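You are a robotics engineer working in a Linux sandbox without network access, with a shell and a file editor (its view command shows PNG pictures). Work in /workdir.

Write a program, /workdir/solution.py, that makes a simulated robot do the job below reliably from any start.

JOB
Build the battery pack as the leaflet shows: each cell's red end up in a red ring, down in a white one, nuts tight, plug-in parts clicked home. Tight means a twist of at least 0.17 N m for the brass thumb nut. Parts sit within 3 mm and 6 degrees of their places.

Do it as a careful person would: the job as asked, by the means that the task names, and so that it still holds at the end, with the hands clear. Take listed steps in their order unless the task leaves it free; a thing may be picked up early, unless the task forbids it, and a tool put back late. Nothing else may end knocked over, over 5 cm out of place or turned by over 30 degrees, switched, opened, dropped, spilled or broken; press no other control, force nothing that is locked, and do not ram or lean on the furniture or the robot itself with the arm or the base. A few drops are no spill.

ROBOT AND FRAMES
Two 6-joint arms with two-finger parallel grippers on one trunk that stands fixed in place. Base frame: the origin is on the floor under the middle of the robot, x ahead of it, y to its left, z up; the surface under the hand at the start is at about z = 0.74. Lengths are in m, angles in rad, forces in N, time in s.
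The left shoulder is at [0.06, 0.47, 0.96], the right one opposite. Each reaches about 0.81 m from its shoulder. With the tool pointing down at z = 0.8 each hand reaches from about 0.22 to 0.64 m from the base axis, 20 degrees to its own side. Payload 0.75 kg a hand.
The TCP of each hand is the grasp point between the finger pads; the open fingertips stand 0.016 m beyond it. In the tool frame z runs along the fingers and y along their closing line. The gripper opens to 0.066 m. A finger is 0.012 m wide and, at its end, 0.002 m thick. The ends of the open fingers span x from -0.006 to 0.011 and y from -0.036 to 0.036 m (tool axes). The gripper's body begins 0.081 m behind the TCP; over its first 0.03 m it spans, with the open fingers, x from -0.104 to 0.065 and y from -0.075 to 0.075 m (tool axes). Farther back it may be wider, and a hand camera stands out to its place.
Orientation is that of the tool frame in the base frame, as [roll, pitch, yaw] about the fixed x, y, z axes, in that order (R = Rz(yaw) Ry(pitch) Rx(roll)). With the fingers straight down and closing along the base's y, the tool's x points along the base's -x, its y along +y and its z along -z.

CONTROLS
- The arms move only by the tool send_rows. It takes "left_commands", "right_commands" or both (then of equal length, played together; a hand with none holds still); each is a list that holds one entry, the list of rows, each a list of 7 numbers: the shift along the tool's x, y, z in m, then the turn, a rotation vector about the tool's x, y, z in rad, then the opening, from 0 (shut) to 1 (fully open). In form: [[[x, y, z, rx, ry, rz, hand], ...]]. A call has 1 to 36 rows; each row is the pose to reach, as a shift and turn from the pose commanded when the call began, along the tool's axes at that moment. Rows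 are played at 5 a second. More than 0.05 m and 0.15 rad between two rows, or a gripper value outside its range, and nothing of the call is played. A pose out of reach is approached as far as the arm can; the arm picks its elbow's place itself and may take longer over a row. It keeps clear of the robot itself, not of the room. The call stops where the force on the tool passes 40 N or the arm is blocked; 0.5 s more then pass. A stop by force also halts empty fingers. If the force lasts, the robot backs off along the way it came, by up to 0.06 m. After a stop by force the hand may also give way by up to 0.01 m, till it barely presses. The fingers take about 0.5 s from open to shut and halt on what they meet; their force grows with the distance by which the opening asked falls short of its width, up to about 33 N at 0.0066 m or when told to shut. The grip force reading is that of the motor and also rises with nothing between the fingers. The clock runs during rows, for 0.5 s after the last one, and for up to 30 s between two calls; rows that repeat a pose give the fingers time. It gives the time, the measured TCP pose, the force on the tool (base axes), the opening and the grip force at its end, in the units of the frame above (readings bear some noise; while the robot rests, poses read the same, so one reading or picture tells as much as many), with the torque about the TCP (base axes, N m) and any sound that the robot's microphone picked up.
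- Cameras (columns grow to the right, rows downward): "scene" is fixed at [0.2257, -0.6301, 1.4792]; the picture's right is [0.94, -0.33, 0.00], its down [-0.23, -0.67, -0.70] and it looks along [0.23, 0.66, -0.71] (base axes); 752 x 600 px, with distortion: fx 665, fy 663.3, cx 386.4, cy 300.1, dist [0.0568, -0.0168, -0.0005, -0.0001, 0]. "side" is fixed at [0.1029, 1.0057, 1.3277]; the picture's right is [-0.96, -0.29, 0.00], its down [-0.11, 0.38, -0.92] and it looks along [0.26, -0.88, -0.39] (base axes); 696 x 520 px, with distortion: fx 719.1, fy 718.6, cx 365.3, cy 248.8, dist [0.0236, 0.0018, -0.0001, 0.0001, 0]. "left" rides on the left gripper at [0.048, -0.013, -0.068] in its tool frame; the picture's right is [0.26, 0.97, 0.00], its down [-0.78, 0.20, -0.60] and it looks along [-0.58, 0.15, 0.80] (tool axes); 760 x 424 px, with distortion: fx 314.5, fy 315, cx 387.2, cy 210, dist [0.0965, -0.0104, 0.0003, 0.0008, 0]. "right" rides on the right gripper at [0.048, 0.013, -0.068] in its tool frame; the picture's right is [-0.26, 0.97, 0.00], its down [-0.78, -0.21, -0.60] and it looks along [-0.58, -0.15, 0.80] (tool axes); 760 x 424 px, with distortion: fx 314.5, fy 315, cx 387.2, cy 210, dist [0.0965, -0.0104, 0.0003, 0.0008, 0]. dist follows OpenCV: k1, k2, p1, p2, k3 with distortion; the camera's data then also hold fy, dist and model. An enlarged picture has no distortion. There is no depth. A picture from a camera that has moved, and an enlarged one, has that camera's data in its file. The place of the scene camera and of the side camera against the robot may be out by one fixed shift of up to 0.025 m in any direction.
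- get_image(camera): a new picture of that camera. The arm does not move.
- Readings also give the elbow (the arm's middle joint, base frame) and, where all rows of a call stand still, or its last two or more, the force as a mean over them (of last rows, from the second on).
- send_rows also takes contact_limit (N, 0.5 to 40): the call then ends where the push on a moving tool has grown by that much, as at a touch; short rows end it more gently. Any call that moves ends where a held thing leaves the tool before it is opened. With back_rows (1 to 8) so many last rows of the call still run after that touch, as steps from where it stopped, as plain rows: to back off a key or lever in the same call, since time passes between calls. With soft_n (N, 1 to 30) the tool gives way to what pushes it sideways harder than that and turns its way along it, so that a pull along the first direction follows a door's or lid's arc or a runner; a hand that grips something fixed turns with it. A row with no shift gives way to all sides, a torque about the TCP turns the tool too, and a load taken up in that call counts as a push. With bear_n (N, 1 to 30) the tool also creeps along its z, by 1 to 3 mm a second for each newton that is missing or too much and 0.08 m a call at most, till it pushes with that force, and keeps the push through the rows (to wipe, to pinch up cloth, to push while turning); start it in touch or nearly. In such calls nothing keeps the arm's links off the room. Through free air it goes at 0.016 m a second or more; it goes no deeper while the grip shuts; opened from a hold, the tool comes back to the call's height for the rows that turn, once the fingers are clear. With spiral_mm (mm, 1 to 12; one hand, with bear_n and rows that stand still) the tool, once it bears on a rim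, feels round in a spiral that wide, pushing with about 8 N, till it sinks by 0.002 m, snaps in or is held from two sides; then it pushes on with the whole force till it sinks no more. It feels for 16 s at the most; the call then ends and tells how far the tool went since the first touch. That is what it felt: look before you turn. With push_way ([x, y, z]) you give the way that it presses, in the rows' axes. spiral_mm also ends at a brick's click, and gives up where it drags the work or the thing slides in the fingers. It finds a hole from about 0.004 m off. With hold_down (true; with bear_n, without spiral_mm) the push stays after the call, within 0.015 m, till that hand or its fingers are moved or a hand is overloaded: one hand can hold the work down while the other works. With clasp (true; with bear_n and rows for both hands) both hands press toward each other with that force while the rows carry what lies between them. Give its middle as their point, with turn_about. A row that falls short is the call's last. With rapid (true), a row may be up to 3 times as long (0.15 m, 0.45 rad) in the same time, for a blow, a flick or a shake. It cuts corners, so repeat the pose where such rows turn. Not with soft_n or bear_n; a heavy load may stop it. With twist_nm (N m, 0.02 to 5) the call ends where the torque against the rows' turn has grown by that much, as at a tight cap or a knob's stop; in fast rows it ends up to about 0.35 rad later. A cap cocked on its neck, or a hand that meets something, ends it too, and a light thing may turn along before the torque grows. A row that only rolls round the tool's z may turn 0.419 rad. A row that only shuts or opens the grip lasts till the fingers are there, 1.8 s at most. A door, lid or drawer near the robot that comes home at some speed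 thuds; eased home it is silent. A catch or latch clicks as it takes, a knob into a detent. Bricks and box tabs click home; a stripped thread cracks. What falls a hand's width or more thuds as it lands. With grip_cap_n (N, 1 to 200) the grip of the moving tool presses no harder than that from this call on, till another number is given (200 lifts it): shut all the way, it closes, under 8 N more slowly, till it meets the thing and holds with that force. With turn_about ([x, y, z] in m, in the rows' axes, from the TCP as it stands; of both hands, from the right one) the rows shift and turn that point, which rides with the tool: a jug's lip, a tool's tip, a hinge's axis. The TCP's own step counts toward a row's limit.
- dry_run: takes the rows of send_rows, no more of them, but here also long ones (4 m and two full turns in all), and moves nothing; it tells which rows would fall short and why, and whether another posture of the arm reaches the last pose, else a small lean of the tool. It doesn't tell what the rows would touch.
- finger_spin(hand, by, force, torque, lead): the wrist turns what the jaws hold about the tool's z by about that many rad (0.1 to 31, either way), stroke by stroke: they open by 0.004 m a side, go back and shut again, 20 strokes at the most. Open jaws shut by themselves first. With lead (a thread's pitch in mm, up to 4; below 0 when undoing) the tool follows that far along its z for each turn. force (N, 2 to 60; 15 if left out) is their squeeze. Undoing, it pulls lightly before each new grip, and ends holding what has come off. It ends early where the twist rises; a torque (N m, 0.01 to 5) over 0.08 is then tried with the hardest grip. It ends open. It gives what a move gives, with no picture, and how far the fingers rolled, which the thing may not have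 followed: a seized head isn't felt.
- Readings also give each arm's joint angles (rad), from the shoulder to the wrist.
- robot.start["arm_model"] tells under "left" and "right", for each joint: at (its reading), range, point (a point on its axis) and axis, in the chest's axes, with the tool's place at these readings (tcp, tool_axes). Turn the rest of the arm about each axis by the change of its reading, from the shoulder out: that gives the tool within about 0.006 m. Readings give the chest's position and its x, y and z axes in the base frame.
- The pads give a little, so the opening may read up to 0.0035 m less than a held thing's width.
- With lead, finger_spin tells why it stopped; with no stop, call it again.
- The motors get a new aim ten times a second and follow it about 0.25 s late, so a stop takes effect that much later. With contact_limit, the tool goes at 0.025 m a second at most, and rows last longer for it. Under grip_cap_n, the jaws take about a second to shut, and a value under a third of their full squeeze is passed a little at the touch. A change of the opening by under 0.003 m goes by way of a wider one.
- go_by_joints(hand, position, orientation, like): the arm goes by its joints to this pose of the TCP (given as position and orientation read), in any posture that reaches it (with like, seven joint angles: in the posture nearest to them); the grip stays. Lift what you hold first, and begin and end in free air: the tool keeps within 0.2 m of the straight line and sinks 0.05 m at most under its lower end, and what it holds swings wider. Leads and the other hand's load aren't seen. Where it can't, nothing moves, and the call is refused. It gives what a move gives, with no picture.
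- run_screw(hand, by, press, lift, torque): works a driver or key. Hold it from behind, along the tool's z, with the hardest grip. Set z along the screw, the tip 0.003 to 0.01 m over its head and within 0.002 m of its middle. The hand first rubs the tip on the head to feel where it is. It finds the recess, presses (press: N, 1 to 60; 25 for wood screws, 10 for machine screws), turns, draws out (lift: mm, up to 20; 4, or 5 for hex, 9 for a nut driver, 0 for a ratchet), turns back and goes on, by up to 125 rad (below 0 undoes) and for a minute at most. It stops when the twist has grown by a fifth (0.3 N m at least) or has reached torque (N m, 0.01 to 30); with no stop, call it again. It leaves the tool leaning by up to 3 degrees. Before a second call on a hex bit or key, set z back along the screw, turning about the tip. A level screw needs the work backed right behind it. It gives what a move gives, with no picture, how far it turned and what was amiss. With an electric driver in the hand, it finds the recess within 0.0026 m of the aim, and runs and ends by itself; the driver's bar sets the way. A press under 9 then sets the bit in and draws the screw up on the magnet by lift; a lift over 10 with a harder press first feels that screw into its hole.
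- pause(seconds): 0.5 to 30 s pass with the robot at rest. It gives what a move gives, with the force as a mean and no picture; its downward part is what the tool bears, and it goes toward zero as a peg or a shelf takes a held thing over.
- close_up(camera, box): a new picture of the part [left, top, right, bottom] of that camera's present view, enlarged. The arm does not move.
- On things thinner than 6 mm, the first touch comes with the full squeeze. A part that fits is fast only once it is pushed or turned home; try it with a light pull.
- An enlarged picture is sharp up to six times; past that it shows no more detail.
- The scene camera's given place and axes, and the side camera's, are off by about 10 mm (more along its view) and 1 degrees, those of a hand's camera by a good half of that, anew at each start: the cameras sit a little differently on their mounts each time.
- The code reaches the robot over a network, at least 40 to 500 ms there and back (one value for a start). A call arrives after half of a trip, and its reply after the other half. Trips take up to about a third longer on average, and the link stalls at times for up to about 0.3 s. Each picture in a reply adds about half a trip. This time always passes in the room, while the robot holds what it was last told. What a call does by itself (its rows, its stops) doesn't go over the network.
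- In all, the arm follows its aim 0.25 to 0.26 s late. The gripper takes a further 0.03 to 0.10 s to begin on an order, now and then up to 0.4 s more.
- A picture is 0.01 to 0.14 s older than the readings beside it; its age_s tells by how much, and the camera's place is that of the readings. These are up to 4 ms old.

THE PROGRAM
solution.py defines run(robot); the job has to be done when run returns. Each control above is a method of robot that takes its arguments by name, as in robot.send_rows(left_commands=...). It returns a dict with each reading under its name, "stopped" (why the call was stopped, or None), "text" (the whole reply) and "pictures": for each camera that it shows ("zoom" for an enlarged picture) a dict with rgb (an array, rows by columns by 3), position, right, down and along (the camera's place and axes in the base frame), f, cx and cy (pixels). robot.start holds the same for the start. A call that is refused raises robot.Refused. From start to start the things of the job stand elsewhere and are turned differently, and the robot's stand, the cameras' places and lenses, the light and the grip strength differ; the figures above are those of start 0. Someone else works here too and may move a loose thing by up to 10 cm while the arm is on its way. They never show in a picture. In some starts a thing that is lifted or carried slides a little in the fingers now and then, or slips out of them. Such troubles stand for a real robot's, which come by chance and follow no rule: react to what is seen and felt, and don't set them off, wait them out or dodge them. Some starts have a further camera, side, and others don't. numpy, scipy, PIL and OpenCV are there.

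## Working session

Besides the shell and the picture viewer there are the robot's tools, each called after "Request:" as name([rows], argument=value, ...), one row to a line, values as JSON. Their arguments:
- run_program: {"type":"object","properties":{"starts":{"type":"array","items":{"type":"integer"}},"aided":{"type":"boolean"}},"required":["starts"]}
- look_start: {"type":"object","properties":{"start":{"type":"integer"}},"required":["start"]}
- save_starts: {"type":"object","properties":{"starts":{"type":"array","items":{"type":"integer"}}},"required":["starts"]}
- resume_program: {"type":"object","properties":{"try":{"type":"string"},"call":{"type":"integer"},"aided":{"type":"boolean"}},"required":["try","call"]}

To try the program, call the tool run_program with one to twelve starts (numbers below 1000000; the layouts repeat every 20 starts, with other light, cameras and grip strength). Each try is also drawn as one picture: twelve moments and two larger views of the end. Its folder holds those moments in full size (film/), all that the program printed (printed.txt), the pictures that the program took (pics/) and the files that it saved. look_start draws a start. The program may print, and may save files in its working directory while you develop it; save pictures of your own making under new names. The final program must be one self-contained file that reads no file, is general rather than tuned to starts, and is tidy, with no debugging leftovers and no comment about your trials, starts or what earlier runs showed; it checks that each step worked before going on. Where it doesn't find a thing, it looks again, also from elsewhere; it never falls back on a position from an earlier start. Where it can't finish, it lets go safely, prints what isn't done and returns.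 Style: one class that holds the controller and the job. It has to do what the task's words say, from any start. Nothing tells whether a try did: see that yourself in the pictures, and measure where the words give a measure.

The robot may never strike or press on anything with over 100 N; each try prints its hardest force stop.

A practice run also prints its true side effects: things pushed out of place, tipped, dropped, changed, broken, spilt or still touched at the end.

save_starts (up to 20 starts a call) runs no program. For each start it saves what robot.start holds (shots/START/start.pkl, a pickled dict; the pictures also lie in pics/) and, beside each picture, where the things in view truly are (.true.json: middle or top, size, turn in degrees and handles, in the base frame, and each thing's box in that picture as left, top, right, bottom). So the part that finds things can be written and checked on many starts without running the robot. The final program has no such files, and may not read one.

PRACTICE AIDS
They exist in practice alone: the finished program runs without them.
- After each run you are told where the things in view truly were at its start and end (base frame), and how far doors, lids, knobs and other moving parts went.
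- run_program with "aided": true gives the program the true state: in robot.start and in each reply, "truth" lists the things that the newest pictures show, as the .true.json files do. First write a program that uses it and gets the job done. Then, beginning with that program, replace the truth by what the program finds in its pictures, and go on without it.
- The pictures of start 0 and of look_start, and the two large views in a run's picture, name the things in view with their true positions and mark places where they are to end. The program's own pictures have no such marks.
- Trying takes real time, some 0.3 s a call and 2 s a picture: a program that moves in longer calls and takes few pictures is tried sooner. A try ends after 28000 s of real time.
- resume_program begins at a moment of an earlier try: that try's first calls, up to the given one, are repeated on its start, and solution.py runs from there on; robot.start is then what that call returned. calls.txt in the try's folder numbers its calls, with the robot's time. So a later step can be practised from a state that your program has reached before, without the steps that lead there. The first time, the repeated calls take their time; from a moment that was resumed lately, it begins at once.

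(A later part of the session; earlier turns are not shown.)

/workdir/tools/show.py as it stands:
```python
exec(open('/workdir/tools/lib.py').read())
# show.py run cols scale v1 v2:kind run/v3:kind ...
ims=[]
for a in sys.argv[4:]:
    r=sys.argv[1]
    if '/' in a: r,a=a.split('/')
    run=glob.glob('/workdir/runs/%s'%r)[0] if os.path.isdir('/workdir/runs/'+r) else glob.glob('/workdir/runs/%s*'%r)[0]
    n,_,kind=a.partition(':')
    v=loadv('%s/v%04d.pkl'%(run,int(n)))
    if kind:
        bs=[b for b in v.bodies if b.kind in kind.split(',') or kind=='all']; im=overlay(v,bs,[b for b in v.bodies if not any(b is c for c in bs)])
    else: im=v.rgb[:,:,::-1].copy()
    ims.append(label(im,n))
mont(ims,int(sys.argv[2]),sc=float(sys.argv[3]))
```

```bash
cd /workdir; grep -E "REGRIP|STROKE|started|REPLY" runs/021_start4/log.txt | cut -c1-230
```

```text
541 t939 nut started [0.1 0.3 6.1]
546 t947 REGRIP height 5.82 miss [ 1.9 -0.6  6.7 -0.3 -0.7 -0.1] after [ 2.5 -0.6  6.3] w 22.6 holder [505.8 -55.5] -91.53 sag [  2.  -11.6 -24.7  -7.2   5.2   7. ]
547 t951 STROKE [  2.    0.3  -0.2  -0.   -0.2 -90.1] [-12.3, 9.7, 0.4] [-0.01, -0.28, 0.13] 23.2 None
551 t958 REGRIP height 5.47 miss [-0.9 -0.3  0.3 -0.4  0.1 -0.1] after [-0.3 -0.2 -0.1] w 22.6 holder [506.2 -55.8] -91.75 sag [  0.5 -10.2 -29.2  -2.1  14.3   6.3]
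552 t962 STROKE [  1.1   0.6  -0.2   0.3   0.4 -90.6] [-14.7, 12.6, 0.3] [-0.05, -0.27, 0.11] 23.0 None
556 t969 REGRIP height 5.23 miss [ 0.  -0.3  1.2  0.2 -0.   0.2] after [0.3 0.  0.6] w 22.9 holder [506.4 -56.1] -91.81 sag [  1.7 -16.5 -15.9  -3.4   3.6   8.4]
557 t973 STROKE [  0.7   0.3  -0.2   0.1  -0.2 -90.3] [-14.1, 11.4, 0.3] [0.0, -0.25, 0.1] 23.3 None
561 t980 REGRIP height 5.01 miss [ 0.1  0.2  0.3 -0.1  0.  -0.3] after [ 0.6 -0.2 -0. ] w 22.9 holder [506.3 -56. ] -91.67 sag [  0.5 -14.1 -22.3  -2.6  11.5   5.9]
562 t984 STROKE [  0.7   0.8  -0.3   0.3  -0.2 -90.3] [-13.7, 8.6, 0.0] [-0.02, -0.24, 0.11] 22.8 None
566 t991 REGRIP height 4.77 miss [0.6 0.7 1.  0.  0.1 0. ] after [ 0.7 -0.   0.4] w 22.9 holder [506.3 -55.7] -91.6 sag [ -1.2 -15.8 -17.4  -0.8   8.3   3.9]
567 t994 STROKE [  0.5   0.6  -0.3   0.1  -0.4 -90. ] [-12.3, 8.9, -0.2] [-0.01, -0.23, 0.13] 23.0 None
571 t1001 REGRIP height 4.5 miss [-1.8  0.2  0.2  0.1  0.3 -0. ] after [-1.3 -0.1  0.1] w 22.9 holder [506.2 -55.3] -91.2 sag [  0.2 -11.8 -25.    2.4   7.3   5.6]
572 t1005 STROKE [  0.9   0.2  -0.5   0.4   0.1 -90.4] [-10.6, 7.5, -0.1] [0.09, -0.06, 0.04] 23.0 None
576 t1012 REGRIP height 4.21 miss [ 0.9  0.4  0.6  0.1 -0.2  0.1] after [ 1.1 -0.   0.1] w 22.9 holder [506.4 -55.4] -91.17 sag [ -1.5 -13.4 -23.4   1.    9.    3.9]
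577 t1016 STROKE [  0.8   0.8  -0.5   0.5   0.1 -90.3] [-7.8, 7.5, 1.1] [0.11, -0.06, 0.05] 22.8 None
581 t1023 REGRIP height 3.92 miss [-0.6 -0.2  0.5  0.1  0.2 -0.2] after [-0.1  0.3 -0.2] w 22.9 holder [506.7 -55.8] -91.12 sag [ -2.  -16.3 -18.2   4.3   5.5  -1.8]
582 t1026 STROKE [  0.3   0.9  -0.1   0.3   0.2 -90.3] [-16.0, 13.1, -0.2] [0.0, -0.23, 0.09] 23.4 None
586 t1033 REGRIP height 3.8 miss [ 0.4 -0.4  2.9 -0.1 -0.3  0.2] after [ 1.2 -0.4  2.3] w 22.6 holder [506.9 -55.1] -90.98 sag [ -1.9 -12.8 -19.7   4.3   6.7  -2.6]
587 t1037 STROKE [  1.   -0.   -0.2   0.3  -0.3 -90. ] [-11.3, 8.6, 0.7] [-0.21, -0.14, 0.16] 22.7 None
591 t1044 REGRIP height 3.38 miss [-0.7 -0.5  0.4  0.  -0.2  0.1] after [ 0.1 -0.3  0.1] w 22.6 holder [506.7 -55.3] -91.03 sag [  0.4 -14.6 -19.8   4.3   8.5  -1.8]
592 t1047 STROKE [  0.7   0.3  -0.6   0.2  -0.3 -90.1] [-12.8, 10.3, -0.8] [-0.02, -0.26, 0.13] 23.3 None
596 t1054 REGRIP height 3.25 miss [ 1.3  1.1  1.1  0.3 -0.1  0.5] after [1.7 0.3 0.9] w 22.6 holder [506.6 -55.2] -91.0 sag [ -0.1 -20.4  -7.4   2.1  -3.4   0.3]
597 t1058 STROKE [  0.1   0.8  -0.2   0.4  -0.  -89.8] [-12.8, 9.5, 0.1] [-0.09, -0.2, 0.11] 23.3 None
601 t1065 REGRIP height 2.96 miss [ 1.2 -0.4  2.  -0.3 -0.2  0.2] after [ 1.6 -0.3  1.1] w 22.6 holder [506.9 -54.6] -90.66 sag [ -1.2 -19.7  -6.4   3.   -0.6  -0.1]
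602 t1069 STROKE [ -0.4   0.5   0.    0.3  -0.2 -90. ] [-13.9, 10.5, 0.9] [0.01, -0.33, 0.08] 22.9 None
606 t1076 REGRIP height 2.71 miss [ 0.1 -0.3  0.6  0.1 -0.2 -0.1] after [ 0.3 -0.3  0.2] w 22.6 holder [505.9 -54.1] -90.28 sag [  1.7 -13.8 -19.9  -3.    6.8   7.3]
607 t1080 STROKE [  0.3   0.4  -0.4   0.2   0.1 -90.3] [-12.1, 10.7, 0.4] [0.0, -0.25, 0.12] 23.2 None
611 t1087 REGRIP height 2.47 miss [1.  0.9 0.2 0.1 0.1 0.1] after [0.9 0.1 0.2] w 22.6 holder [505.9 -53.7] -89.87 sag [  0.3 -12.9 -24.2  -4.3  10.4   9.7]
612 t1091 STROKE [  0.3   0.1  -0.3  -0.1  -0.2 -90.7] [-13.4, 9.8, -0.6] [-0.03, -0.29, 0.11] 23.5 None
616 t1098 REGRIP height 2.14 miss [-0.5 -0.6  0.7  0.1  0.4 -0.1] after [ 0.2 -0.4  0.1] w 22.6 holder [506.2 -53.2] -89.64 sag [ -0.1 -19.7 -10.5   3.6  -0.3   1.8]
617 t1102 STROKE [ -0.    0.5  -0.3   0.5  -0.3 -90.1] [-14.0, 8.8, -0.2] [-0.06, -0.19, 0.11] 23.6 None
621 t1109 REGRIP height 1.91 miss [ 1.   0.   1.3 -0.1 -0.   0. ] after [ 1.6 -0.3  1. ] w 22.6 holder [505.2 -53. ] -89.29 sag [ -0.6 -15.3 -17.2   2.5   4.1   4.6]
622 t1113 STROKE [  0.2   0.4  -0.3   0.3  -0.2 -90.1] [-13.5, 9.9, -1.0] [-0.01, -0.28, 0.11] 23.5 None
626 t1120 REGRIP height 1.66 miss [ 1.  -0.4  0.   0.1 -0.2 -0.3] after [ 1.5 -0.5 -0.4] w 22.6 holder [504.9 -52.7] -88.84 sag [  0.3 -15.7 -19.7  -1.5   8.9   4.1]
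627 t1123 STROKE [  0.2   0.1  -0.6   0.2   0.1 -90.6] [-13.0, 10.0, -0.3] [0.01, -0.33, 0.07] 22.7 None
631 t1131 REGRIP height 1.41 miss [0.6 1.1 0.9 0.3 0.2 0.2] after [ 0.5 -0.2  0.2] w 22.6 holder [504.6 -52.4] -88.49 sag [  0.3 -16.1 -17.8  -2.8   2.2   5.8]
632 t1134 STROKE [  0.4   0.2  -0.    0.1  -0.3 -89.9] [-13.7, 10.6, -0.4] [0.02, -0.16, 0.12] 23.2 None
636 t1142 REGRIP height 1.16 miss [ 0.1 -0.3  1.3 -0.2 -0.1 -0.3] after [ 0.5 -0.3  0.9] w 22.6 holder [504.5 -52.1] -88.21 sag [ -0.   -8.8 -31.3  -3.7  15.6   7.6]
637 t1145 STROKE [  1.   -0.   -0.1   0.1  -0.1 -90.7] [-13.0, 10.6, 0.6] [0.03, -0.31, 0.1] 23.1 None
641 t1152 REGRIP height 0.81 miss [-0.5  0.7  0.9  0.1  0.4 -0.1] after [-0.1  0.3  0.2] w 22.6 holder [504.7 -52.3] -88.15 sag [ -1.3  -9.8 -27.7   2.3  11.2  -0.1]
642 t1156 STROKE [  0.3   0.1  -0.4   0.3   0.1 -90.6] [-14.3, 11.5, 1.8] [-0.03, -0.29, 0.09] 22.7 None
646 t1163 REGRIP height 0.59 miss [ 0.  -0.6  0.6  0.3  0.1  0.2] after [ 0.6 -0.2  0.3] w 22.6 holder [504.9 -52.2] -88.06 sag [  0.3 -16.3 -16.    1.1   1.6  -0.3]
647 t1168 STROKE [  0.5   0.3  -0.1  -0.2  -0.3 -89.8] [-10.3, 7.6, -0.1] [0.04, -0.07, 0.15] 22.7 None
651 t1175 REGRIP height 0.31 miss [ 0.4 -0.5  0.5  0.  -0.3 -0.1] after [ 1.  -0.8  0.3] w 22.6 holder [504.8 -52. ] -87.98 sag [  1.7 -17.7 -15.5  -4.3   5.4   3.2]
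652 t1179 STROKE [  0.9  -0.   -0.5  -0.2  -0.2 -89.8] [-9.6, 6.5, -0.2] [0.02, -0.19, 0.12] 23.0 None
656 t1186 REGRIP height 0.09 miss [ 1.1  1.8  0.6 -0.1  0.2  0.2] after [0.3 0.7 0.3] w 22.6 holder [504.8 -52.3] -87.79 sag [ -2.  -12.8 -24.1  -0.7  12.6   3.2]
657 t1190 STROKE [ -0.7   0.4  -0.3   0.3   0.1 -90.5] [-13.7, 11.2, 1.0] [-0.01, -0.3, 0.1] 22.9 None
661 t1197 REGRIP height 0.0 miss [-0.7 -0.9  0.6  0.   0.   0.1] after [ 0.1 -0.4  0.2] w 22.6 holder [504.6 -51.3] -87.34 sag [ -0.   -8.8 -30.9  -1.5  13.6   8.2]
662 t1202 STROKE [  1.3  -0.5  -0.6  -0.3   0.1 -89.5] [-11.0, 7.5, -0.1] [-0.06, -0.18, 0.29] 22.9 None
666 t1209 REGRIP height -0.05 miss [ 0.7  0.4  1.4  0.1  0.3 -0.1] after [1.1 0.1 1.2] w 22.6 holder [504.8 -51.5] -87.33 sag [ -2.6 -12.3 -20.4   4.6   7.6  -2.5]
667 t1214 STROKE [  0.5   0.2  -0.9  -0.1   0.4 -89.1] [-12.1, 8.7, 0.8] [-0.07, -0.21, 0.29] 23.2 None
671 t1220 REGRIP height -0.13 miss [-1.3 -0.4  0.3  0.4 -0.   0.2] after [-0.6 -0.2 -0.1] w 22.6 holder [504.8 -51.4] -87.3 sag [  0.8 -16.1 -14.   -0.6  -1.1   1.9]
672 t1226 STROKE [  1.   -0.1  -0.7  -0.2  -0.  -89. ] [-12.4, 8.1, -0.2] [-0.08, -0.19, 0.26] 22.8 None
676 t1232 REGRIP height -0.1 miss [-0.2 -0.5  0.6 -0.3  0.  -0.1] after [ 0.1 -0.1  0.5] w 22.6 holder [504.8 -51.5] -87.36 sag [  0.3 -13.8 -17.2   1.5   4.    2.7]
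677 t1238 STROKE [  0.7   0.6  -1.1  -0.    0.2 -89.4] [-13.2, 10.0, -0.4] [-0.07, -0.22, 0.26] 23.4 None
681 t1244 REGRIP height -0.12 miss [ 0.7  0.8 -0.4  0.3 -0.1  0.1] after [ 0.8  0.  -0.8] w 22.6 holder [505.  -51.5] -87.37 sag [ -0.  -18.9 -11.7  -2.2   0.6   4. ]
682 t1250 STROKE [  0.5   0.5  -0.3  -0.4   0.2 -89.3] [-13.3, 10.0, -0.1] [-0.14, -0.13, 0.26] 23.2 None
686 t1256 REGRIP height -0.09 miss [-1.1 -0.   1.  -0.2 -0.1 -0.3] after [-1.  -0.1  0.4] w 22.6 holder [505.1 -51.3] -87.34 sag [  0.5 -10.6 -26.1  -2.5  10.9   6.4]
687 t1262 STROKE [  0.5  -0.1  -1.   -0.6   0.2 -89.5] [-13.6, 10.7, -0.1] [-0.03, -0.18, 0.29] 22.5 None
691 t1269 REGRIP height -0.04 miss [ 1.3  0.9  0.5 -0.   0.   0.2] after [ 1.1 -0.  -0.4] w 22.6 holder [505.3 -51.2] -87.28 sag [ -2.8 -13.1 -20.8   1.8   9.    3.8]
692 t1275 STROKE [  0.3   0.5  -0.6  -0.2   0.3 -89.3] [-13.2, 10.5, 0.0] [-0.12, -0.17, 0.27] 22.6 None
696 t1281 REGRIP height -0.08 miss [-1.4 -0.5  0.9  0.4  0.1 -0.2] after [-0.6 -0.6  0.8] w 22.6 holder [505.1 -51. ] -87.33 sag [  0.5 -16.2 -13.8   0.9  -0.1  -0.7]
697 t1287 STROKE [  1.2   1.   -0.5  -0.1   0.1 -89. ] [-12.5, 9.2, -0.4] [-0.1, -0.2, 0.24] 23.3 None
701 t1294 REGRIP height -0.11 miss [ 0.3  1.  -0.5  0.  -0.  -0. ] after [ 0.7  0.2 -0.8] w 22.6 holder [505.  -51.4] -87.31 sag [ -1.  -17.3 -14.7   0.6   3.   -1. ]
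702 t1299 STROKE [  0.3   1.4  -0.4  -0.4   0.4 -89.1] [-12.1, 8.9, 0.2] [-0.06, -0.24, 0.26] 23.3 None
706 t1306 REGRIP height -0.07 miss [-0.7 -0.2  0.8 -0.2  0.1 -0. ] after [ 0.1 -0.2  0.4] w 22.6 holder [505. -51.] -87.25 sag [ -1.7 -13.9 -19.2   5.    6.1  -1.5]
707 t1312 STROKE [  0.7   1.1  -1.2  -0.1   0.5 -89.2] [-13.5, 10.5, 0.3] [-0.05, -0.27, 0.25] 23.3 None
711 t1318 REGRIP height -0.08 miss [-0.7 -0.6  1.2  0.3 -0.1 -0.1] after [-0.2 -0.2  1. ] w 22.6 holder [505.3 -51.1] -87.25 sag [  1.5 -18.1  -9.2   1.3  -4.1  -1.9]
712 t1324 STROKE [  1.1   0.6  -1.1  -0.2   0.1 -88.9] [-11.9, 9.2, -0.5] [-0.06, -0.18, 0.24] 22.7 None
716 t1330 REGRIP height -0.13 miss [ 0.1  0.5  0.1 -0.4 -0.2 -0.1] after [ 0.4 -0.2 -0.6] w 22.6 holder [505.6 -51. ] -87.3 sag [ -0.3 -11.8 -25.7  -2.4  14.1   4.4]
717 t1336 STROKE [  0.1   0.1  -0.1  -0.6   0.5 -89.8] [-12.5, 9.6, 0.2] [-0.01, -0.24, 0.26] 22.5 None
721 t1343 REGRIP height -0.09 miss [-0.3 -0.   0.1  0.4  0.   0.1] after [ 0.2 -0.4 -0.2] w 22.6 holder [505.2 -50.7] -87.21 sag [  1.8 -16.8 -16.7  -4.8   4.1   4.8]
722 t1349 STROKE [  0.5   1.3  -0.3  -0.5   0.3 -89.3] [-12.7, 7.9, -0.3] [-0.05, -0.24, 0.24] 23.3 None
726 t1355 REGRIP height -0.14 miss [ 0.8  1.2  1.  -0.1  0.2  0.2] after [1.1 0.1 0.9] w 22.6 holder [505.4 -50.6] -86.99 sag [ -0.9 -15.6 -15.6   0.2   2.    2.6]
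727 t1360 STROKE [  0.2   0.4  -0.5  -0.4  -0.1 -89.2] [-13.3, 10.1, -0.3] [-0.08, -0.18, 0.27] 22.7 None
731 t1367 REGRIP height -0.08 miss [ 0.2 -0.7  0.4  0.1  0.1 -0.2] after [ 1.  -0.3 -0.3] w 22.6 holder [505.1 -50.3] -86.89 sag [ -0.6 -17.9 -11.1   1.6   0.5  -1.3]
732 t1372 STROKE [  1.    1.2  -0.5  -0.4   0.2 -88.9] [-11.8, 9.1, 0.0] [-0.04, -0.22, 0.28] 22.4 None
736 t1378 REGRIP height -0.08 miss [-0.8  1.   0.7  0.  -0.1  0. ] after [-0.5  0.3  0.4] w 22.6 holder [505.3 -50.7] -86.91 sag [ -0.3 -13.4 -20.7  -1.    5.6   3.3]
737 t1383 STROKE [  0.2   0.3  -0.7  -0.3   0.2 -89.2] [-11.8, 8.3, 0.4] [-0.13, -0.13, 0.27] 23.0 None
741 t1390 REGRIP height -0.07 miss [ 0.3 -0.9  0.5 -0.1  0.1 -0. ] after [ 1.2 -0.2  0.3] w 22.6 holder [505.2 -50.2] -86.96 sag [ -1.2 -15.2 -16.6   2.6   5.4  -0.2]
742 t1396 STROKE [  1.2   1.6  -0.8   0.    0.2 -88.9] [-13.9, 10.6, 1.1] [-0.08, -0.2, 0.25] 22.9 None
```

```bash
cd /workdir; head -c 1500 runs/021_start4/calls.txt; echo; tail -n 5 runs/021_start4/calls.txt | cut -c1-400; grep -l grip_force runs/*/log.txt runs/*/printed.txt 2>/dev/null; grep -h -i "gf\b\|grip force" runs/00*/log.txt runs/00*/printed.txt runs/01[0-6]*/log.txt 2>/dev/null| head -20; python3 - <<'E'
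import pickle
s=pickle.load(open('/workdir/shots/0/start.pkl','rb'))
print([k for k in s]); print(s['text'][:3000])
E
```

```text
1 0.1 s get_image
2 0.3 s get_image
3 1.2 s go_by_joints
4 3.8 s send_rows
5 3.9 s get_image
6 6.4 s send_rows
7 6.5 s close_up
8 12.8 s send_rows
9 12.9 s close_up
10 16.1 s send_rows
11 16.1 s close_up
12 20.4 s send_rows
13 20.5 s close_up
14 25.5 s send_rows
15 25.6 s close_up
16 29.7 s send_rows
17 29.8 s close_up
18 31.6 s go_by_joints
19 33.2 s send_rows
20 36.2 s send_rows
21 36.2 s close_up
22 39.8 s send_rows
23 39.9 s close_up
24 44.2 s send_rows
25 44.2 s close_up
26 48.2 s send_rows
27 52.4 s send_rows
28 52.5 s close_up
29 55.5 s send_rows
30 55.6 s close_up
31 59.7 s send_rows
32 59.8 s close_up
33 67.5 s send_rows
34 67.5 s close_up
35 70.6 s send_rows
36 70.7 s close_up
37 77.1 s send_rows
38 77.2 s get_image
39 79.7 s send_rows
40 79.8 s get_image
41 83.0 s send_rows
42 85.8 s send_rows
43 85.9 s get_image
44 88.0 s send_rows
45 88.1 s get_image
46 90.8 s send_rows
47 90.8 s get_image
48 92.6 s send_rows
49 92.7 s get_image
50 95.9 s send_rows
51 96.0 s close_up
52 97.7 s send_rows
53 97.8 s close_up
54 99.7 s send_rows
55 100.8 s send_rows
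56 102.0 s send_rows
57 103.2 s send_rows
58 104.8 s send_rows
59 106.9 s send_rows
60 111.4 s send_rows
61 112.2 s send_rows
62 118.7 s send_rows
63 118.8 s close_up
64 120.7 s send_rows
65 121.8 s send_rows
66 123.0 s send_rows
67 124.6 s send_rows
68 126.1 s send_rows
69 128.5 s send_rows
70 133.2 s send_rows
71 137.2 s send_rows
72 137.2 s close_up
73 139.1 s send_rows
74 140.3 s send_rows
75 141.5 s send_rows
76 141.
738 1384.6 s send_rows
739 1388.2 s send_rows
740 1388.2 s close_up
741 1389.9 s send_rows
742 1395.9 s send_rows
runs/002_start13/printed.txt
runs/003_start12/printed.txt
runs/008_start12/printed.txt
['stopped', 'text', 'time', 'left_position', 'left_orientation', 'left_force', 'left_ft_torque', 'left_gripper_width', 'left_grip_force', 'left_joint angles', 'left_elbow', 'right_position', 'right_orientation', 'right_force', 'right_ft_torque', 'right_gripper_width', 'right_grip_force', 'right_joint angles', 'right_elbow', 'chest position', 'chest axes', 'pictures', 'arm_model']
time: 0.0
left_position: [0.2984, 0.1901, 1.0894]
left_orientation: [3.129, -0.01, 3.14]
left_force: [0.1, -0.2, 0.0]
left_ft_torque: [-0.05, -0.01, 0.01]
left_gripper_width: 0.066
left_grip_force: 0.0
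left_joint angles: [0.866, 0.044, 0.0, 1.419, 0.0, 1.695, 0.862]
left_elbow: [0.107, 0.4149, 1.257]
right_position: [0.3466, -0.0633, 1.0286]
right_orientation: [-3.128, -0.01, -3.135]
right_force: [0.3, -0.6, -0.2]
right_ft_torque: [-0.01, 0.0, 0.01]
right_gripper_width: 0.066
right_grip_force: 0.0
right_joint angles: [0.956, 0.532, 0.0, 0.904, 0.002, 1.723, 0.949]
right_elbow: [0.1769, -0.304, 1.1879]
chest position: [0.0, 0.0001, 0.96]
chest axes: [[1.0, 0.0, 0.0], [0.0, 1.0, 0.0], [0.0, 0.0, 1.0]]
```

```bash
cd /workdir; python3 tools/show.py 021 2 0.9 655 660 700 740
```

```text
(no output)
```

View /workdir/v/m.png

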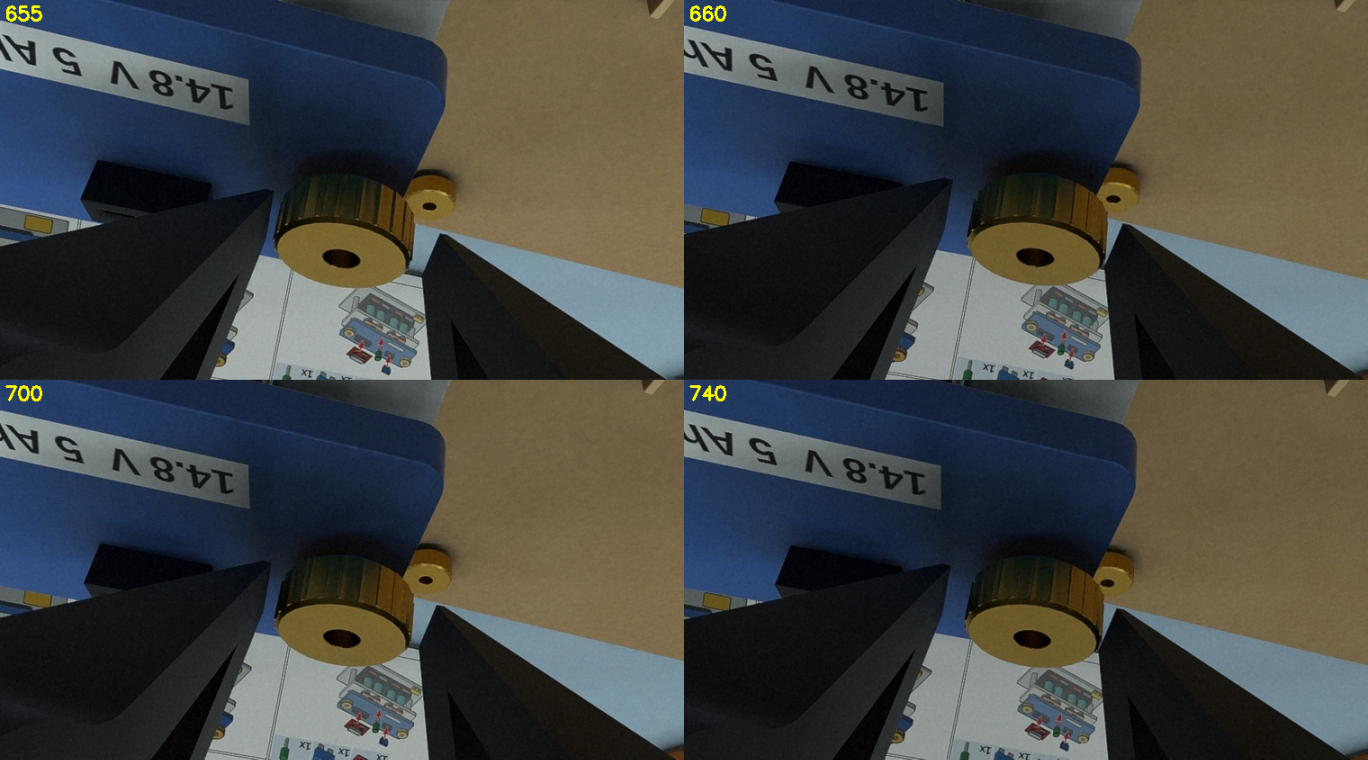

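```bash
cd /workdir; grep -h -E "grip_force|gripper_width" runs/002_start13/printed.txt runs/003_start12/printed.txt runs/008_start12/printed.txt | cut -c1-200 | sort | uniq -c | sort -k3 | tail -40; grep -h -i -E "grip" runs/01[0-6]*/log.txt runs/009*/log.txt| cut -c1-160 | head -30
```

```text
      1 ['stopped', 'text', 'time', 'left_position', 'left_orientation', 'left_force', 'left_ft_torque', 'left_gripper_width', 'left_grip_force', 'left_joint angles', 'left_elbow', 'right_position', 'right_or
      1 left_grip_force: 0.0
      2 left_gripper_width: 0.066
      2 right_gripper_width: 0.066
      1 left_grip_force: 0.1
      1 right_grip_force: 0.1
      1 right_grip_force: 0.2
108 t196 gripped cell 16.9
123 t232 gripped cell 16.9
128 t246 grip [ 8.8  0.6 11.8] [26.  -0.1 51. ]
133 t252 grip [ 8.8  0.6 12.1] [26.4  0.  50.9]
162 t302 gripped cell 16.9
172 t332 gripped cell 16.9
177 t347 grip [ 7.8  0.7 20.2] [-24.9  -0.1 -51.6]
181 t352 grip [ 7.8  0.8 20.3] [-25.   -0.  -51.6]
128 t228 gripped cell 16.9
136 t248 gripped cell 16.9
141 t262 grip [11.7  0.1 14.9] [28.3  0.  49.8]
145 t268 grip [11.6  0.1 15.1] [28.5  0.  49.7]
128 t228 gripped cell 16.9
136 t248 gripped cell 16.9
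141 t262 grip [10.3  0.1 17.6] [28.8 -0.1 49.5]
147 t271 grip [10.3  0.  17.7] [28.9 -0.1 49.5]
141 t262 grip [10.3  0.1 17.6] [28.9 -0.1 49.5]
145 t267 grip [10.3  0.  17.7] [29.  -0.1 49.4]
```

```bash
cd /workdir; cp solution.py tools/exp_nut1.py; cat > solution.py <<'E'
def run(robot):
    row=[0,0,0,0,0,0,0]
    out=[]
    for w in (0.3,0.0,0.0):
        row[6]=w
        r=robot.send_rows(left_commands=[[list(row)]*4],right_commands=[[list(row)]*4])
        out.append((r['left_gripper_width'],r['left_grip_force'],r['right_gripper_width'],r['right_grip_force']))
    print(out)
E
```

```text
(no output)
```

Request:
run_program(starts=[0,1,2,3,4,5,8,12])

```text
start 0: the program ran to its end; ended at 5 s after 3 calls; force stops 0; side effects: none; picture: runs/022_start0/film.png
truly, at the start (base frame, m): teal lithium cell middle [0.375, 0.245, 0.757], turned 90.0 degrees; teal lithium cell middle [0.375, 0.195, 0.757], turned 90.0 degrees; teal lithium cell middle [0.375, 0.145, 0.757], turned 90.0 degrees; teal lithium cell middle [0.375, 0.095, 0.757], turned 90.0 degrees; teal lithium cell middle [0.475, 0.245, 0.757], turned 90.0 degrees; teal lithium cell middle [0.475, 0.195, 0.757], turned 90.0 degrees; teal lithium cell middle [0.475, 0.145, 0.757], turned 90.0 degrees; teal lithium cell middle [0.475, 0.095, 0.757], turned 90.0 degrees; cell spacer grid middle [0.365, -0.272, 0.769], turned -90.0 degrees; copper contact plate middle [0.585, 0.225, 0.756], turned -90.0 degrees; copper contact plate middle [0.585, 0.14, 0.756], turned -90.0 degrees; battery pack cover middle [0.46, -0.272, 0.767], turned -90.0 degrees; brass thumb nut middle [0.555, 0.078, 0.754], turned 90.0 degrees; brass thumb nut middle [0.61, 0.078, 0.754], turned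 90.0 degrees; green temperature probe middle [0.57, -0.262, 0.772], turned -90.0 degrees; blue blade fuse middle [0.57, -0.21, 0.761], turned -90.0 degrees
truly, at the end (base frame, m): teal lithium cell middle [0.375, 0.245, 0.757], turned 90.0 degrees; teal lithium cell middle [0.375, 0.195, 0.757], turned 90.0 degrees; teal lithium cell middle [0.375, 0.145, 0.757], turned 90.0 degrees; teal lithium cell middle [0.375, 0.095, 0.757], turned 90.0 degrees; teal lithium cell middle [0.475, 0.245, 0.757], turned 90.0 degrees; teal lithium cell middle [0.475, 0.195, 0.757], turned 90.0 degrees; teal lithium cell middle [0.475, 0.145, 0.757], turned 90.0 degrees; teal lithium cell middle [0.475, 0.095, 0.757], turned 90.0 degrees; cell spacer grid middle [0.365, -0.272, 0.769], turned -90.0 degrees; copper contact plate middle [0.585, 0.225, 0.756], turned -90.0 degrees; copper contact plate middle [0.585, 0.14, 0.756], turned -90.0 degrees; battery pack cover middle [0.46, -0.272, 0.767], turned -90.0 degrees; brass thumb nut middle [0.555, 0.078, 0.754], turned 90.0 degrees; brass thumb nut middle [0.61, 0.078, 0.754], turned 90.0 degrees; green temperature probe middle [0.57, -0.262, 0.772], turned -90.0 degrees; blue blade fuse middle [0.57, -0.21, 0.761], turned -90.0 degrees
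[(0.0192, 0.1, 0.0199, 0.1), (0.0, 24.0, 0.0, 25.7), (0.0, 23.3, 0.0, 25.6)]

start 1: the program ran to its end; ended at 6 s after 3 calls; force stops 0; side effects: none; picture: runs/022_start1/film.png
truly, at the start (base frame, m): teal lithium cell middle [0.375, 0.245, 0.757], turned 90.0 degrees; teal lithium cell middle [0.375, 0.195, 0.757], turned 90.0 degrees; teal lithium cell middle [0.375, 0.145, 0.757], turned 90.0 degrees; teal lithium cell middle [0.375, 0.095, 0.757], turned 90.0 degrees; teal lithium cell middle [0.475, 0.245, 0.757], turned 90.0 degrees; teal lithium cell middle [0.475, 0.195, 0.757], turned 90.0 degrees; teal lithium cell middle [0.475, 0.145, 0.757], turned 90.0 degrees; teal lithium cell middle [0.475, 0.095, 0.757], turned 90.0 degrees; cell spacer grid middle [0.365, -0.272, 0.769], turned -90.0 degrees; copper contact plate middle [0.585, 0.225, 0.756], turned -90.0 degrees; copper contact plate middle [0.585, 0.14, 0.756], turned -90.0 degrees; battery pack cover middle [0.46, -0.272, 0.767], turned -90.0 degrees; brass thumb nut middle [0.555, 0.078, 0.754], turned 90.0 degrees; brass thumb nut middle [0.61, 0.078, 0.754], turned 90.0 degrees; green temperature probe middle [0.57, -0.262, 0.772], turned -90.0 degrees; blue blade fuse middle [0.57, -0.21, 0.761], turned -90.0 degrees
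truly, at the end (base frame, m): teal lithium cell middle [0.375, 0.245, 0.757], turned 90.0 degrees; teal lithium cell middle [0.375, 0.195, 0.757], turned 90.0 degrees; teal lithium cell middle [0.375, 0.145, 0.757], turned 90.0 degrees; teal lithium cell middle [0.375, 0.095, 0.757], turned 90.0 degrees; teal lithium cell middle [0.475, 0.245, 0.757], turned 90.0 degrees; teal lithium cell middle [0.475, 0.195, 0.757], turned 90.0 degrees; teal lithium cell middle [0.475, 0.145, 0.757], turned 90.0 degrees; teal lithium cell middle [0.475, 0.095, 0.757], turned 90.0 degrees; cell spacer grid middle [0.365, -0.272, 0.769], turned -90.0 degrees; copper contact plate middle [0.585, 0.225, 0.756], turned -90.0 degrees; copper contact plate middle [0.585, 0.14, 0.756], turned -90.0 degrees; battery pack cover middle [0.46, -0.272, 0.767], turned -90.0 degrees; brass thumb nut middle [0.555, 0.078, 0.754], turned 90.0 degrees; brass thumb nut middle [0.61, 0.078, 0.754], turned 90.0 degrees; green temperature probe middle [0.57, -0.262, 0.772], turned -90.0 degrees; blue blade fuse middle [0.57, -0.21, 0.761], turned -90.0 degrees
[(0.0199, 0.0, 0.0197, 0.2), (0.0, 25.5, 0.0, 25.3), (0.0, 26.0, 0.0, 25.8)]

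start 2: the program ran to its end; ended at 5 s after 3 calls; force stops 0; side effects: none; picture: runs/022_start2/film.png
truly, at the start (base frame, m): teal lithium cell middle [0.375, 0.245, 0.757], turned 90.0 degrees; teal lithium cell middle [0.375, 0.195, 0.757], turned 90.0 degrees; teal lithium cell middle [0.375, 0.145, 0.757], turned 90.0 degrees; teal lithium cell middle [0.375, 0.095, 0.757], turned 90.0 degrees; teal lithium cell middle [0.475, 0.245, 0.757], turned 90.0 degrees; teal lithium cell middle [0.475, 0.195, 0.757], turned 90.0 degrees; teal lithium cell middle [0.475, 0.145, 0.757], turned 90.0 degrees; teal lithium cell middle [0.475, 0.095, 0.757], turned 90.0 degrees; cell spacer grid middle [0.365, -0.272, 0.769], turned -90.0 degrees; copper contact plate middle [0.585, 0.225, 0.756], turned -90.0 degrees; copper contact plate middle [0.585, 0.14, 0.756], turned -90.0 degrees; battery pack cover middle [0.46, -0.272, 0.767], turned -90.0 degrees; brass thumb nut middle [0.555, 0.078, 0.754], turned 90.0 degrees; brass thumb nut middle [0.61, 0.078, 0.754], turned 90.0 degrees; green temperature probe middle [0.57, -0.262, 0.772], turned -90.0 degrees; blue blade fuse middle [0.57, -0.21, 0.761], turned -90.0 degrees
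truly, at the end (base frame, m): teal lithium cell middle [0.375, 0.245, 0.757], turned 90.0 degrees; teal lithium cell middle [0.375, 0.195, 0.757], turned 90.0 degrees; teal lithium cell middle [0.375, 0.145, 0.757], turned 90.0 degrees; teal lithium cell middle [0.375, 0.095, 0.757], turned 90.0 degrees; teal lithium cell middle [0.475, 0.245, 0.757], turned 90.0 degrees; teal lithium cell middle [0.475, 0.195, 0.757], turned 90.0 degrees; teal lithium cell middle [0.475, 0.145, 0.757], turned 90.0 degrees; teal lithium cell middle [0.475, 0.095, 0.757], turned 90.0 degrees; cell spacer grid middle [0.365, -0.272, 0.769], turned -90.0 degrees; copper contact plate middle [0.585, 0.225, 0.756], turned -90.0 degrees; copper contact plate middle [0.585, 0.14, 0.756], turned -90.0 degrees; battery pack cover middle [0.46, -0.272, 0.767], turned -90.0 degrees; brass thumb nut middle [0.555, 0.078, 0.754], turned 90.0 degrees; brass thumb nut middle [0.61, 0.078, 0.754], turned 90.0 degrees; green temperature probe middle [0.57, -0.262, 0.772], turned -90.0 degrees; blue blade fuse middle [0.57, -0.21, 0.761], turned -90.0 degrees
[(0.0198, 0.1, 0.0196, 0.1), (0.0, 24.0, 0.0, 24.2), (0.0, 24.2, 0.0, 24.6)]

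start 3: the program ran to its end; ended at 5 s after 3 calls; force stops 0; side effects: none; picture: runs/022_start3/film.png
truly, at the start (base frame, m): teal lithium cell middle [0.375, 0.245, 0.757], turned 90.0 degrees; teal lithium cell middle [0.375, 0.195, 0.757], turned 90.0 degrees; teal lithium cell middle [0.375, 0.145, 0.757], turned 90.0 degrees; teal lithium cell middle [0.375, 0.095, 0.757], turned 90.0 degrees; teal lithium cell middle [0.475, 0.245, 0.757], turned 90.0 degrees; teal lithium cell middle [0.475, 0.195, 0.757], turned 90.0 degrees; teal lithium cell middle [0.475, 0.145, 0.757], turned 90.0 degrees; teal lithium cell middle [0.475, 0.095, 0.757], turned 90.0 degrees; cell spacer grid middle [0.365, -0.272, 0.769], turned -90.0 degrees; copper contact plate middle [0.585, 0.225, 0.756], turned -90.0 degrees; copper contact plate middle [0.585, 0.14, 0.756], turned -90.0 degrees; battery pack cover middle [0.46, -0.272, 0.767], turned -90.0 degrees; brass thumb nut middle [0.555, 0.078, 0.754], turned 90.0 degrees; brass thumb nut middle [0.61, 0.078, 0.754], turned 90.0 degrees; green temperature probe middle [0.57, -0.262, 0.772], turned -90.0 degrees; blue blade fuse middle [0.57, -0.21, 0.761], turned -90.0 degrees
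truly, at the end (base frame, m): teal lithium cell middle [0.375, 0.245, 0.757], turned 90.0 degrees; teal lithium cell middle [0.375, 0.195, 0.757], turned 90.0 degrees; teal lithium cell middle [0.375, 0.145, 0.757], turned 90.0 degrees; teal lithium cell middle [0.375, 0.095, 0.757], turned 90.0 degrees; teal lithium cell middle [0.475, 0.245, 0.757], turned 90.0 degrees; teal lithium cell middle [0.475, 0.195, 0.757], turned 90.0 degrees; teal lithium cell middle [0.475, 0.145, 0.757], turned 90.0 degrees; teal lithium cell middle [0.475, 0.095, 0.757], turned 90.0 degrees; cell spacer grid middle [0.365, -0.272, 0.769], turned -90.0 degrees; copper contact plate middle [0.585, 0.225, 0.756], turned -90.0 degrees; copper contact plate middle [0.585, 0.14, 0.756], turned -90.0 degrees; battery pack cover middle [0.46, -0.272, 0.767], turned -90.0 degrees; brass thumb nut middle [0.555, 0.078, 0.754], turned 90.0 degrees; brass thumb nut middle [0.61, 0.078, 0.754], turned 90.0 degrees; green temperature probe middle [0.57, -0.262, 0.772], turned -90.0 degrees; blue blade fuse middle [0.57, -0.21, 0.761], turned -90.0 degrees
[(0.0202, 0.1, 0.0198, 0.0), (0.0, 24.0, 0.0, 25.8), (0.0, 24.1, 0.0, 26.0)]

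start 4: the program ran to its end; ended at 5 s after 3 calls; force stops 0; side effects: none; picture: runs/022_start4/film.png
truly, at the start (base frame, m): teal lithium cell middle [0.375, 0.245, 0.757], turned 90.0 degrees; teal lithium cell middle [0.375, 0.195, 0.757], turned 90.0 degrees; teal lithium cell middle [0.375, 0.145, 0.757], turned 90.0 degrees; teal lithium cell middle [0.375, 0.095, 0.757], turned 90.0 degrees; teal lithium cell middle [0.475, 0.245, 0.757], turned 90.0 degrees; teal lithium cell middle [0.475, 0.195, 0.757], turned 90.0 degrees; teal lithium cell middle [0.475, 0.145, 0.757], turned 90.0 degrees; teal lithium cell middle [0.475, 0.095, 0.757], turned 90.0 degrees; cell spacer grid middle [0.365, -0.272, 0.769], turned -90.0 degrees; copper contact plate middle [0.585, 0.225, 0.756], turned -90.0 degrees; copper contact plate middle [0.585, 0.14, 0.756], turned -90.0 degrees; battery pack cover middle [0.46, -0.272, 0.767], turned -90.0 degrees; brass thumb nut middle [0.555, 0.078, 0.754], turned 90.0 degrees; brass thumb nut middle [0.61, 0.078, 0.754], turned 90.0 degrees; green temperature probe middle [0.57, -0.262, 0.772], turned -90.0 degrees; blue blade fuse middle [0.57, -0.21, 0.761], turned -90.0 degrees
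truly, at the end (base frame, m): teal lithium cell middle [0.375, 0.245, 0.757], turned 90.0 degrees; teal lithium cell middle [0.375, 0.195, 0.757], turned 90.0 degrees; teal lithium cell middle [0.375, 0.145, 0.757], turned 90.0 degrees; teal lithium cell middle [0.375, 0.095, 0.757], turned 90.0 degrees; teal lithium cell middle [0.475, 0.245, 0.757], turned 90.0 degrees; teal lithium cell middle [0.475, 0.195, 0.757], turned 90.0 degrees; teal lithium cell middle [0.475, 0.145, 0.757], turned 90.0 degrees; teal lithium cell middle [0.475, 0.095, 0.757], turned 90.0 degrees; cell spacer grid middle [0.365, -0.272, 0.769], turned -90.0 degrees; copper contact plate middle [0.585, 0.225, 0.756], turned -90.0 degrees; copper contact plate middle [0.585, 0.14, 0.756], turned -90.0 degrees; battery pack cover middle [0.46, -0.272, 0.767], turned -90.0 degrees; brass thumb nut middle [0.555, 0.078, 0.754], turned 90.0 degrees; brass thumb nut middle [0.61, 0.078, 0.754], turned 90.0 degrees; green temperature probe middle [0.57, -0.262, 0.772], turned -90.0 degrees; blue blade fuse middle [0.57, -0.21, 0.761], turned -90.0 degrees
[(0.0201, 0.1, 0.0201, 0.0), (0.0, 17.0, 0.0, 17.4), (0.0, 16.9, 0.0, 17.0)]

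start 5: the program ran to its end; ended at 5 s after 3 calls; force stops 0; side effects: none; picture: runs/022_start5/film.png
truly, at the start (base frame, m): teal lithium cell middle [0.375, 0.245, 0.757], turned 90.0 degrees; teal lithium cell middle [0.375, 0.195, 0.757], turned 90.0 degrees; teal lithium cell middle [0.375, 0.145, 0.757], turned 90.0 degrees; teal lithium cell middle [0.375, 0.095, 0.757], turned 90.0 degrees; teal lithium cell middle [0.475, 0.245, 0.757], turned 90.0 degrees; teal lithium cell middle [0.475, 0.195, 0.757], turned 90.0 degrees; teal lithium cell middle [0.475, 0.145, 0.757], turned 90.0 degrees; teal lithium cell middle [0.475, 0.095, 0.757], turned 90.0 degrees; cell spacer grid middle [0.365, -0.272, 0.769], turned -90.0 degrees; copper contact plate middle [0.585, 0.225, 0.756], turned -90.0 degrees; copper contact plate middle [0.585, 0.14, 0.756], turned -90.0 degrees; battery pack cover middle [0.46, -0.272, 0.767], turned -90.0 degrees; brass thumb nut middle [0.555, 0.078, 0.754], turned 90.0 degrees; brass thumb nut middle [0.61, 0.078, 0.754], turned 90.0 degrees; green temperature probe middle [0.57, -0.262, 0.772], turned -90.0 degrees; blue blade fuse middle [0.57, -0.21, 0.761], turned -90.0 degrees
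truly, at the end (base frame, m): teal lithium cell middle [0.375, 0.245, 0.757], turned 90.0 degrees; teal lithium cell middle [0.375, 0.195, 0.757], turned 90.0 degrees; teal lithium cell middle [0.375, 0.145, 0.757], turned 90.0 degrees; teal lithium cell middle [0.375, 0.095, 0.757], turned 90.0 degrees; teal lithium cell middle [0.475, 0.245, 0.757], turned 90.0 degrees; teal lithium cell middle [0.475, 0.195, 0.757], turned 90.0 degrees; teal lithium cell middle [0.475, 0.145, 0.757], turned 90.0 degrees; teal lithium cell middle [0.475, 0.095, 0.757], turned 90.0 degrees; cell spacer grid middle [0.365, -0.272, 0.769], turned -90.0 degrees; copper contact plate middle [0.585, 0.225, 0.756], turned -90.0 degrees; copper contact plate middle [0.585, 0.14, 0.756], turned -90.0 degrees; battery pack cover middle [0.46, -0.272, 0.767], turned -90.0 degrees; brass thumb nut middle [0.555, 0.078, 0.754], turned 90.0 degrees; brass thumb nut middle [0.61, 0.078, 0.754], turned 90.0 degrees; green temperature probe middle [0.57, -0.262, 0.772], turned -90.0 degrees; blue blade fuse middle [0.57, -0.21, 0.761], turned -90.0 degrees
[(0.0201, 0.1, 0.0195, 0.1), (0.0, 25.6, 0.0, 23.4), (0.0, 25.9, 0.0, 22.2)]

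start 8: the program ran to its end; ended at 5 s after 3 calls; force stops 0; side effects: none; picture: runs/022_start8/film.png
truly, at the start (base frame, m): teal lithium cell middle [0.375, 0.245, 0.757], turned 90.0 degrees; teal lithium cell middle [0.375, 0.195, 0.757], turned 90.0 degrees; teal lithium cell middle [0.375, 0.145, 0.757], turned 90.0 degrees; teal lithium cell middle [0.375, 0.095, 0.757], turned 90.0 degrees; teal lithium cell middle [0.475, 0.245, 0.757], turned 90.0 degrees; teal lithium cell middle [0.475, 0.195, 0.757], turned 90.0 degrees; teal lithium cell middle [0.475, 0.145, 0.757], turned 90.0 degrees; teal lithium cell middle [0.475, 0.095, 0.757], turned 90.0 degrees; cell spacer grid middle [0.365, -0.272, 0.769], turned -90.0 degrees; copper contact plate middle [0.585, 0.225, 0.756], turned -90.0 degrees; copper contact plate middle [0.585, 0.14, 0.756], turned -90.0 degrees; battery pack cover middle [0.46, -0.272, 0.767], turned -90.0 degrees; brass thumb nut middle [0.555, 0.078, 0.754], turned 90.0 degrees; brass thumb nut middle [0.61, 0.078, 0.754], turned 90.0 degrees; green temperature probe middle [0.57, -0.262, 0.772], turned -90.0 degrees; blue blade fuse middle [0.57, -0.21, 0.761], turned -90.0 degrees
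truly, at the end (base frame, m): teal lithium cell middle [0.375, 0.245, 0.757], turned 90.0 degrees; teal lithium cell middle [0.375, 0.195, 0.757], turned 90.0 degrees; teal lithium cell middle [0.375, 0.145, 0.757], turned 90.0 degrees; teal lithium cell middle [0.375, 0.095, 0.757], turned 90.0 degrees; teal lithium cell middle [0.475, 0.245, 0.757], turned 90.0 degrees; teal lithium cell middle [0.475, 0.195, 0.757], turned 90.0 degrees; teal lithium cell middle [0.475, 0.145, 0.757], turned 90.0 degrees; teal lithium cell middle [0.475, 0.095, 0.757], turned 90.0 degrees; cell spacer grid middle [0.365, -0.272, 0.769], turned -90.0 degrees; copper contact plate middle [0.585, 0.225, 0.756], turned -90.0 degrees; copper contact plate middle [0.585, 0.14, 0.756], turned -90.0 degrees; battery pack cover middle [0.46, -0.272, 0.767], turned -90.0 degrees; brass thumb nut middle [0.555, 0.078, 0.754], turned 90.0 degrees; brass thumb nut middle [0.61, 0.078, 0.754], turned 90.0 degrees; green temperature probe middle [0.57, -0.262, 0.772], turned -90.0 degrees; blue blade fuse middle [0.57, -0.21, 0.761], turned -90.0 degrees
[(0.0197, 0.1, 0.0201, 0.0), (0.0, 26.4, 0.0, 25.9), (0.0, 25.6, 0.0, 25.9)]

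start 12: the program ran to its end; ended at 6 s after 3 calls; force stops 0; side effects: none; picture: runs/022_start12/film.png
truly, at the start (base frame, m): teal lithium cell middle [0.375, 0.245, 0.757], turned 90.0 degrees; teal lithium cell middle [0.375, 0.195, 0.757], turned 90.0 degrees; teal lithium cell middle [0.375, 0.145, 0.757], turned 90.0 degrees; teal lithium cell middle [0.375, 0.095, 0.757], turned 90.0 degrees; teal lithium cell middle [0.475, 0.245, 0.757], turned 90.0 degrees; teal lithium cell middle [0.475, 0.195, 0.757], turned 90.0 degrees; teal lithium cell middle [0.475, 0.145, 0.757], turned 90.0 degrees; teal lithium cell middle [0.475, 0.095, 0.757], turned 90.0 degrees; cell spacer grid middle [0.365, -0.272, 0.769], turned -90.0 degrees; copper contact plate middle [0.585, 0.225, 0.756], turned -90.0 degrees; copper contact plate middle [0.585, 0.14, 0.756], turned -90.0 degrees; battery pack cover middle [0.46, -0.272, 0.767], turned -90.0 degrees; brass thumb nut middle [0.555, 0.078, 0.754], turned 90.0 degrees; brass thumb nut middle [0.61, 0.078, 0.754], turned 90.0 degrees; green temperature probe middle [0.57, -0.262, 0.772], turned -90.0 degrees; blue blade fuse middle [0.57, -0.21, 0.761], turned -90.0 degrees
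truly, at the end (base frame, m): teal lithium cell middle [0.375, 0.245, 0.757], turned 90.0 degrees; teal lithium cell middle [0.375, 0.195, 0.757], turned 90.0 degrees; teal lithium cell middle [0.375, 0.145, 0.757], turned 90.0 degrees; teal lithium cell middle [0.375, 0.095, 0.757], turned 90.0 degrees; teal lithium cell middle [0.475, 0.245, 0.757], turned 90.0 degrees; teal lithium cell middle [0.475, 0.195, 0.757], turned 90.0 degrees; teal lithium cell middle [0.475, 0.145, 0.757], turned 90.0 degrees; teal lithium cell middle [0.475, 0.095, 0.757], turned 90.0 degrees; cell spacer grid middle [0.365, -0.272, 0.769], turned -90.0 degrees; copper contact plate middle [0.585, 0.225, 0.756], turned -90.0 degrees; copper contact plate middle [0.585, 0.14, 0.756], turned -90.0 degrees; battery pack cover middle [0.46, -0.272, 0.767], turned -90.0 degrees; brass thumb nut middle [0.555, 0.078, 0.754], turned 90.0 degrees; brass thumb nut middle [0.61, 0.078, 0.754], turned 90.0 degrees; green temperature probe middle [0.57, -0.262, 0.772], turned -90.0 degrees; blue blade fuse middle [0.57, -0.21, 0.761], turned -90.0 degrees
[(0.0198, 0.1, 0.0201, 0.1), (0.0, 25.8, 0.0, 25.4), (0.0, 26.5, 0.0, 25.0)]
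```

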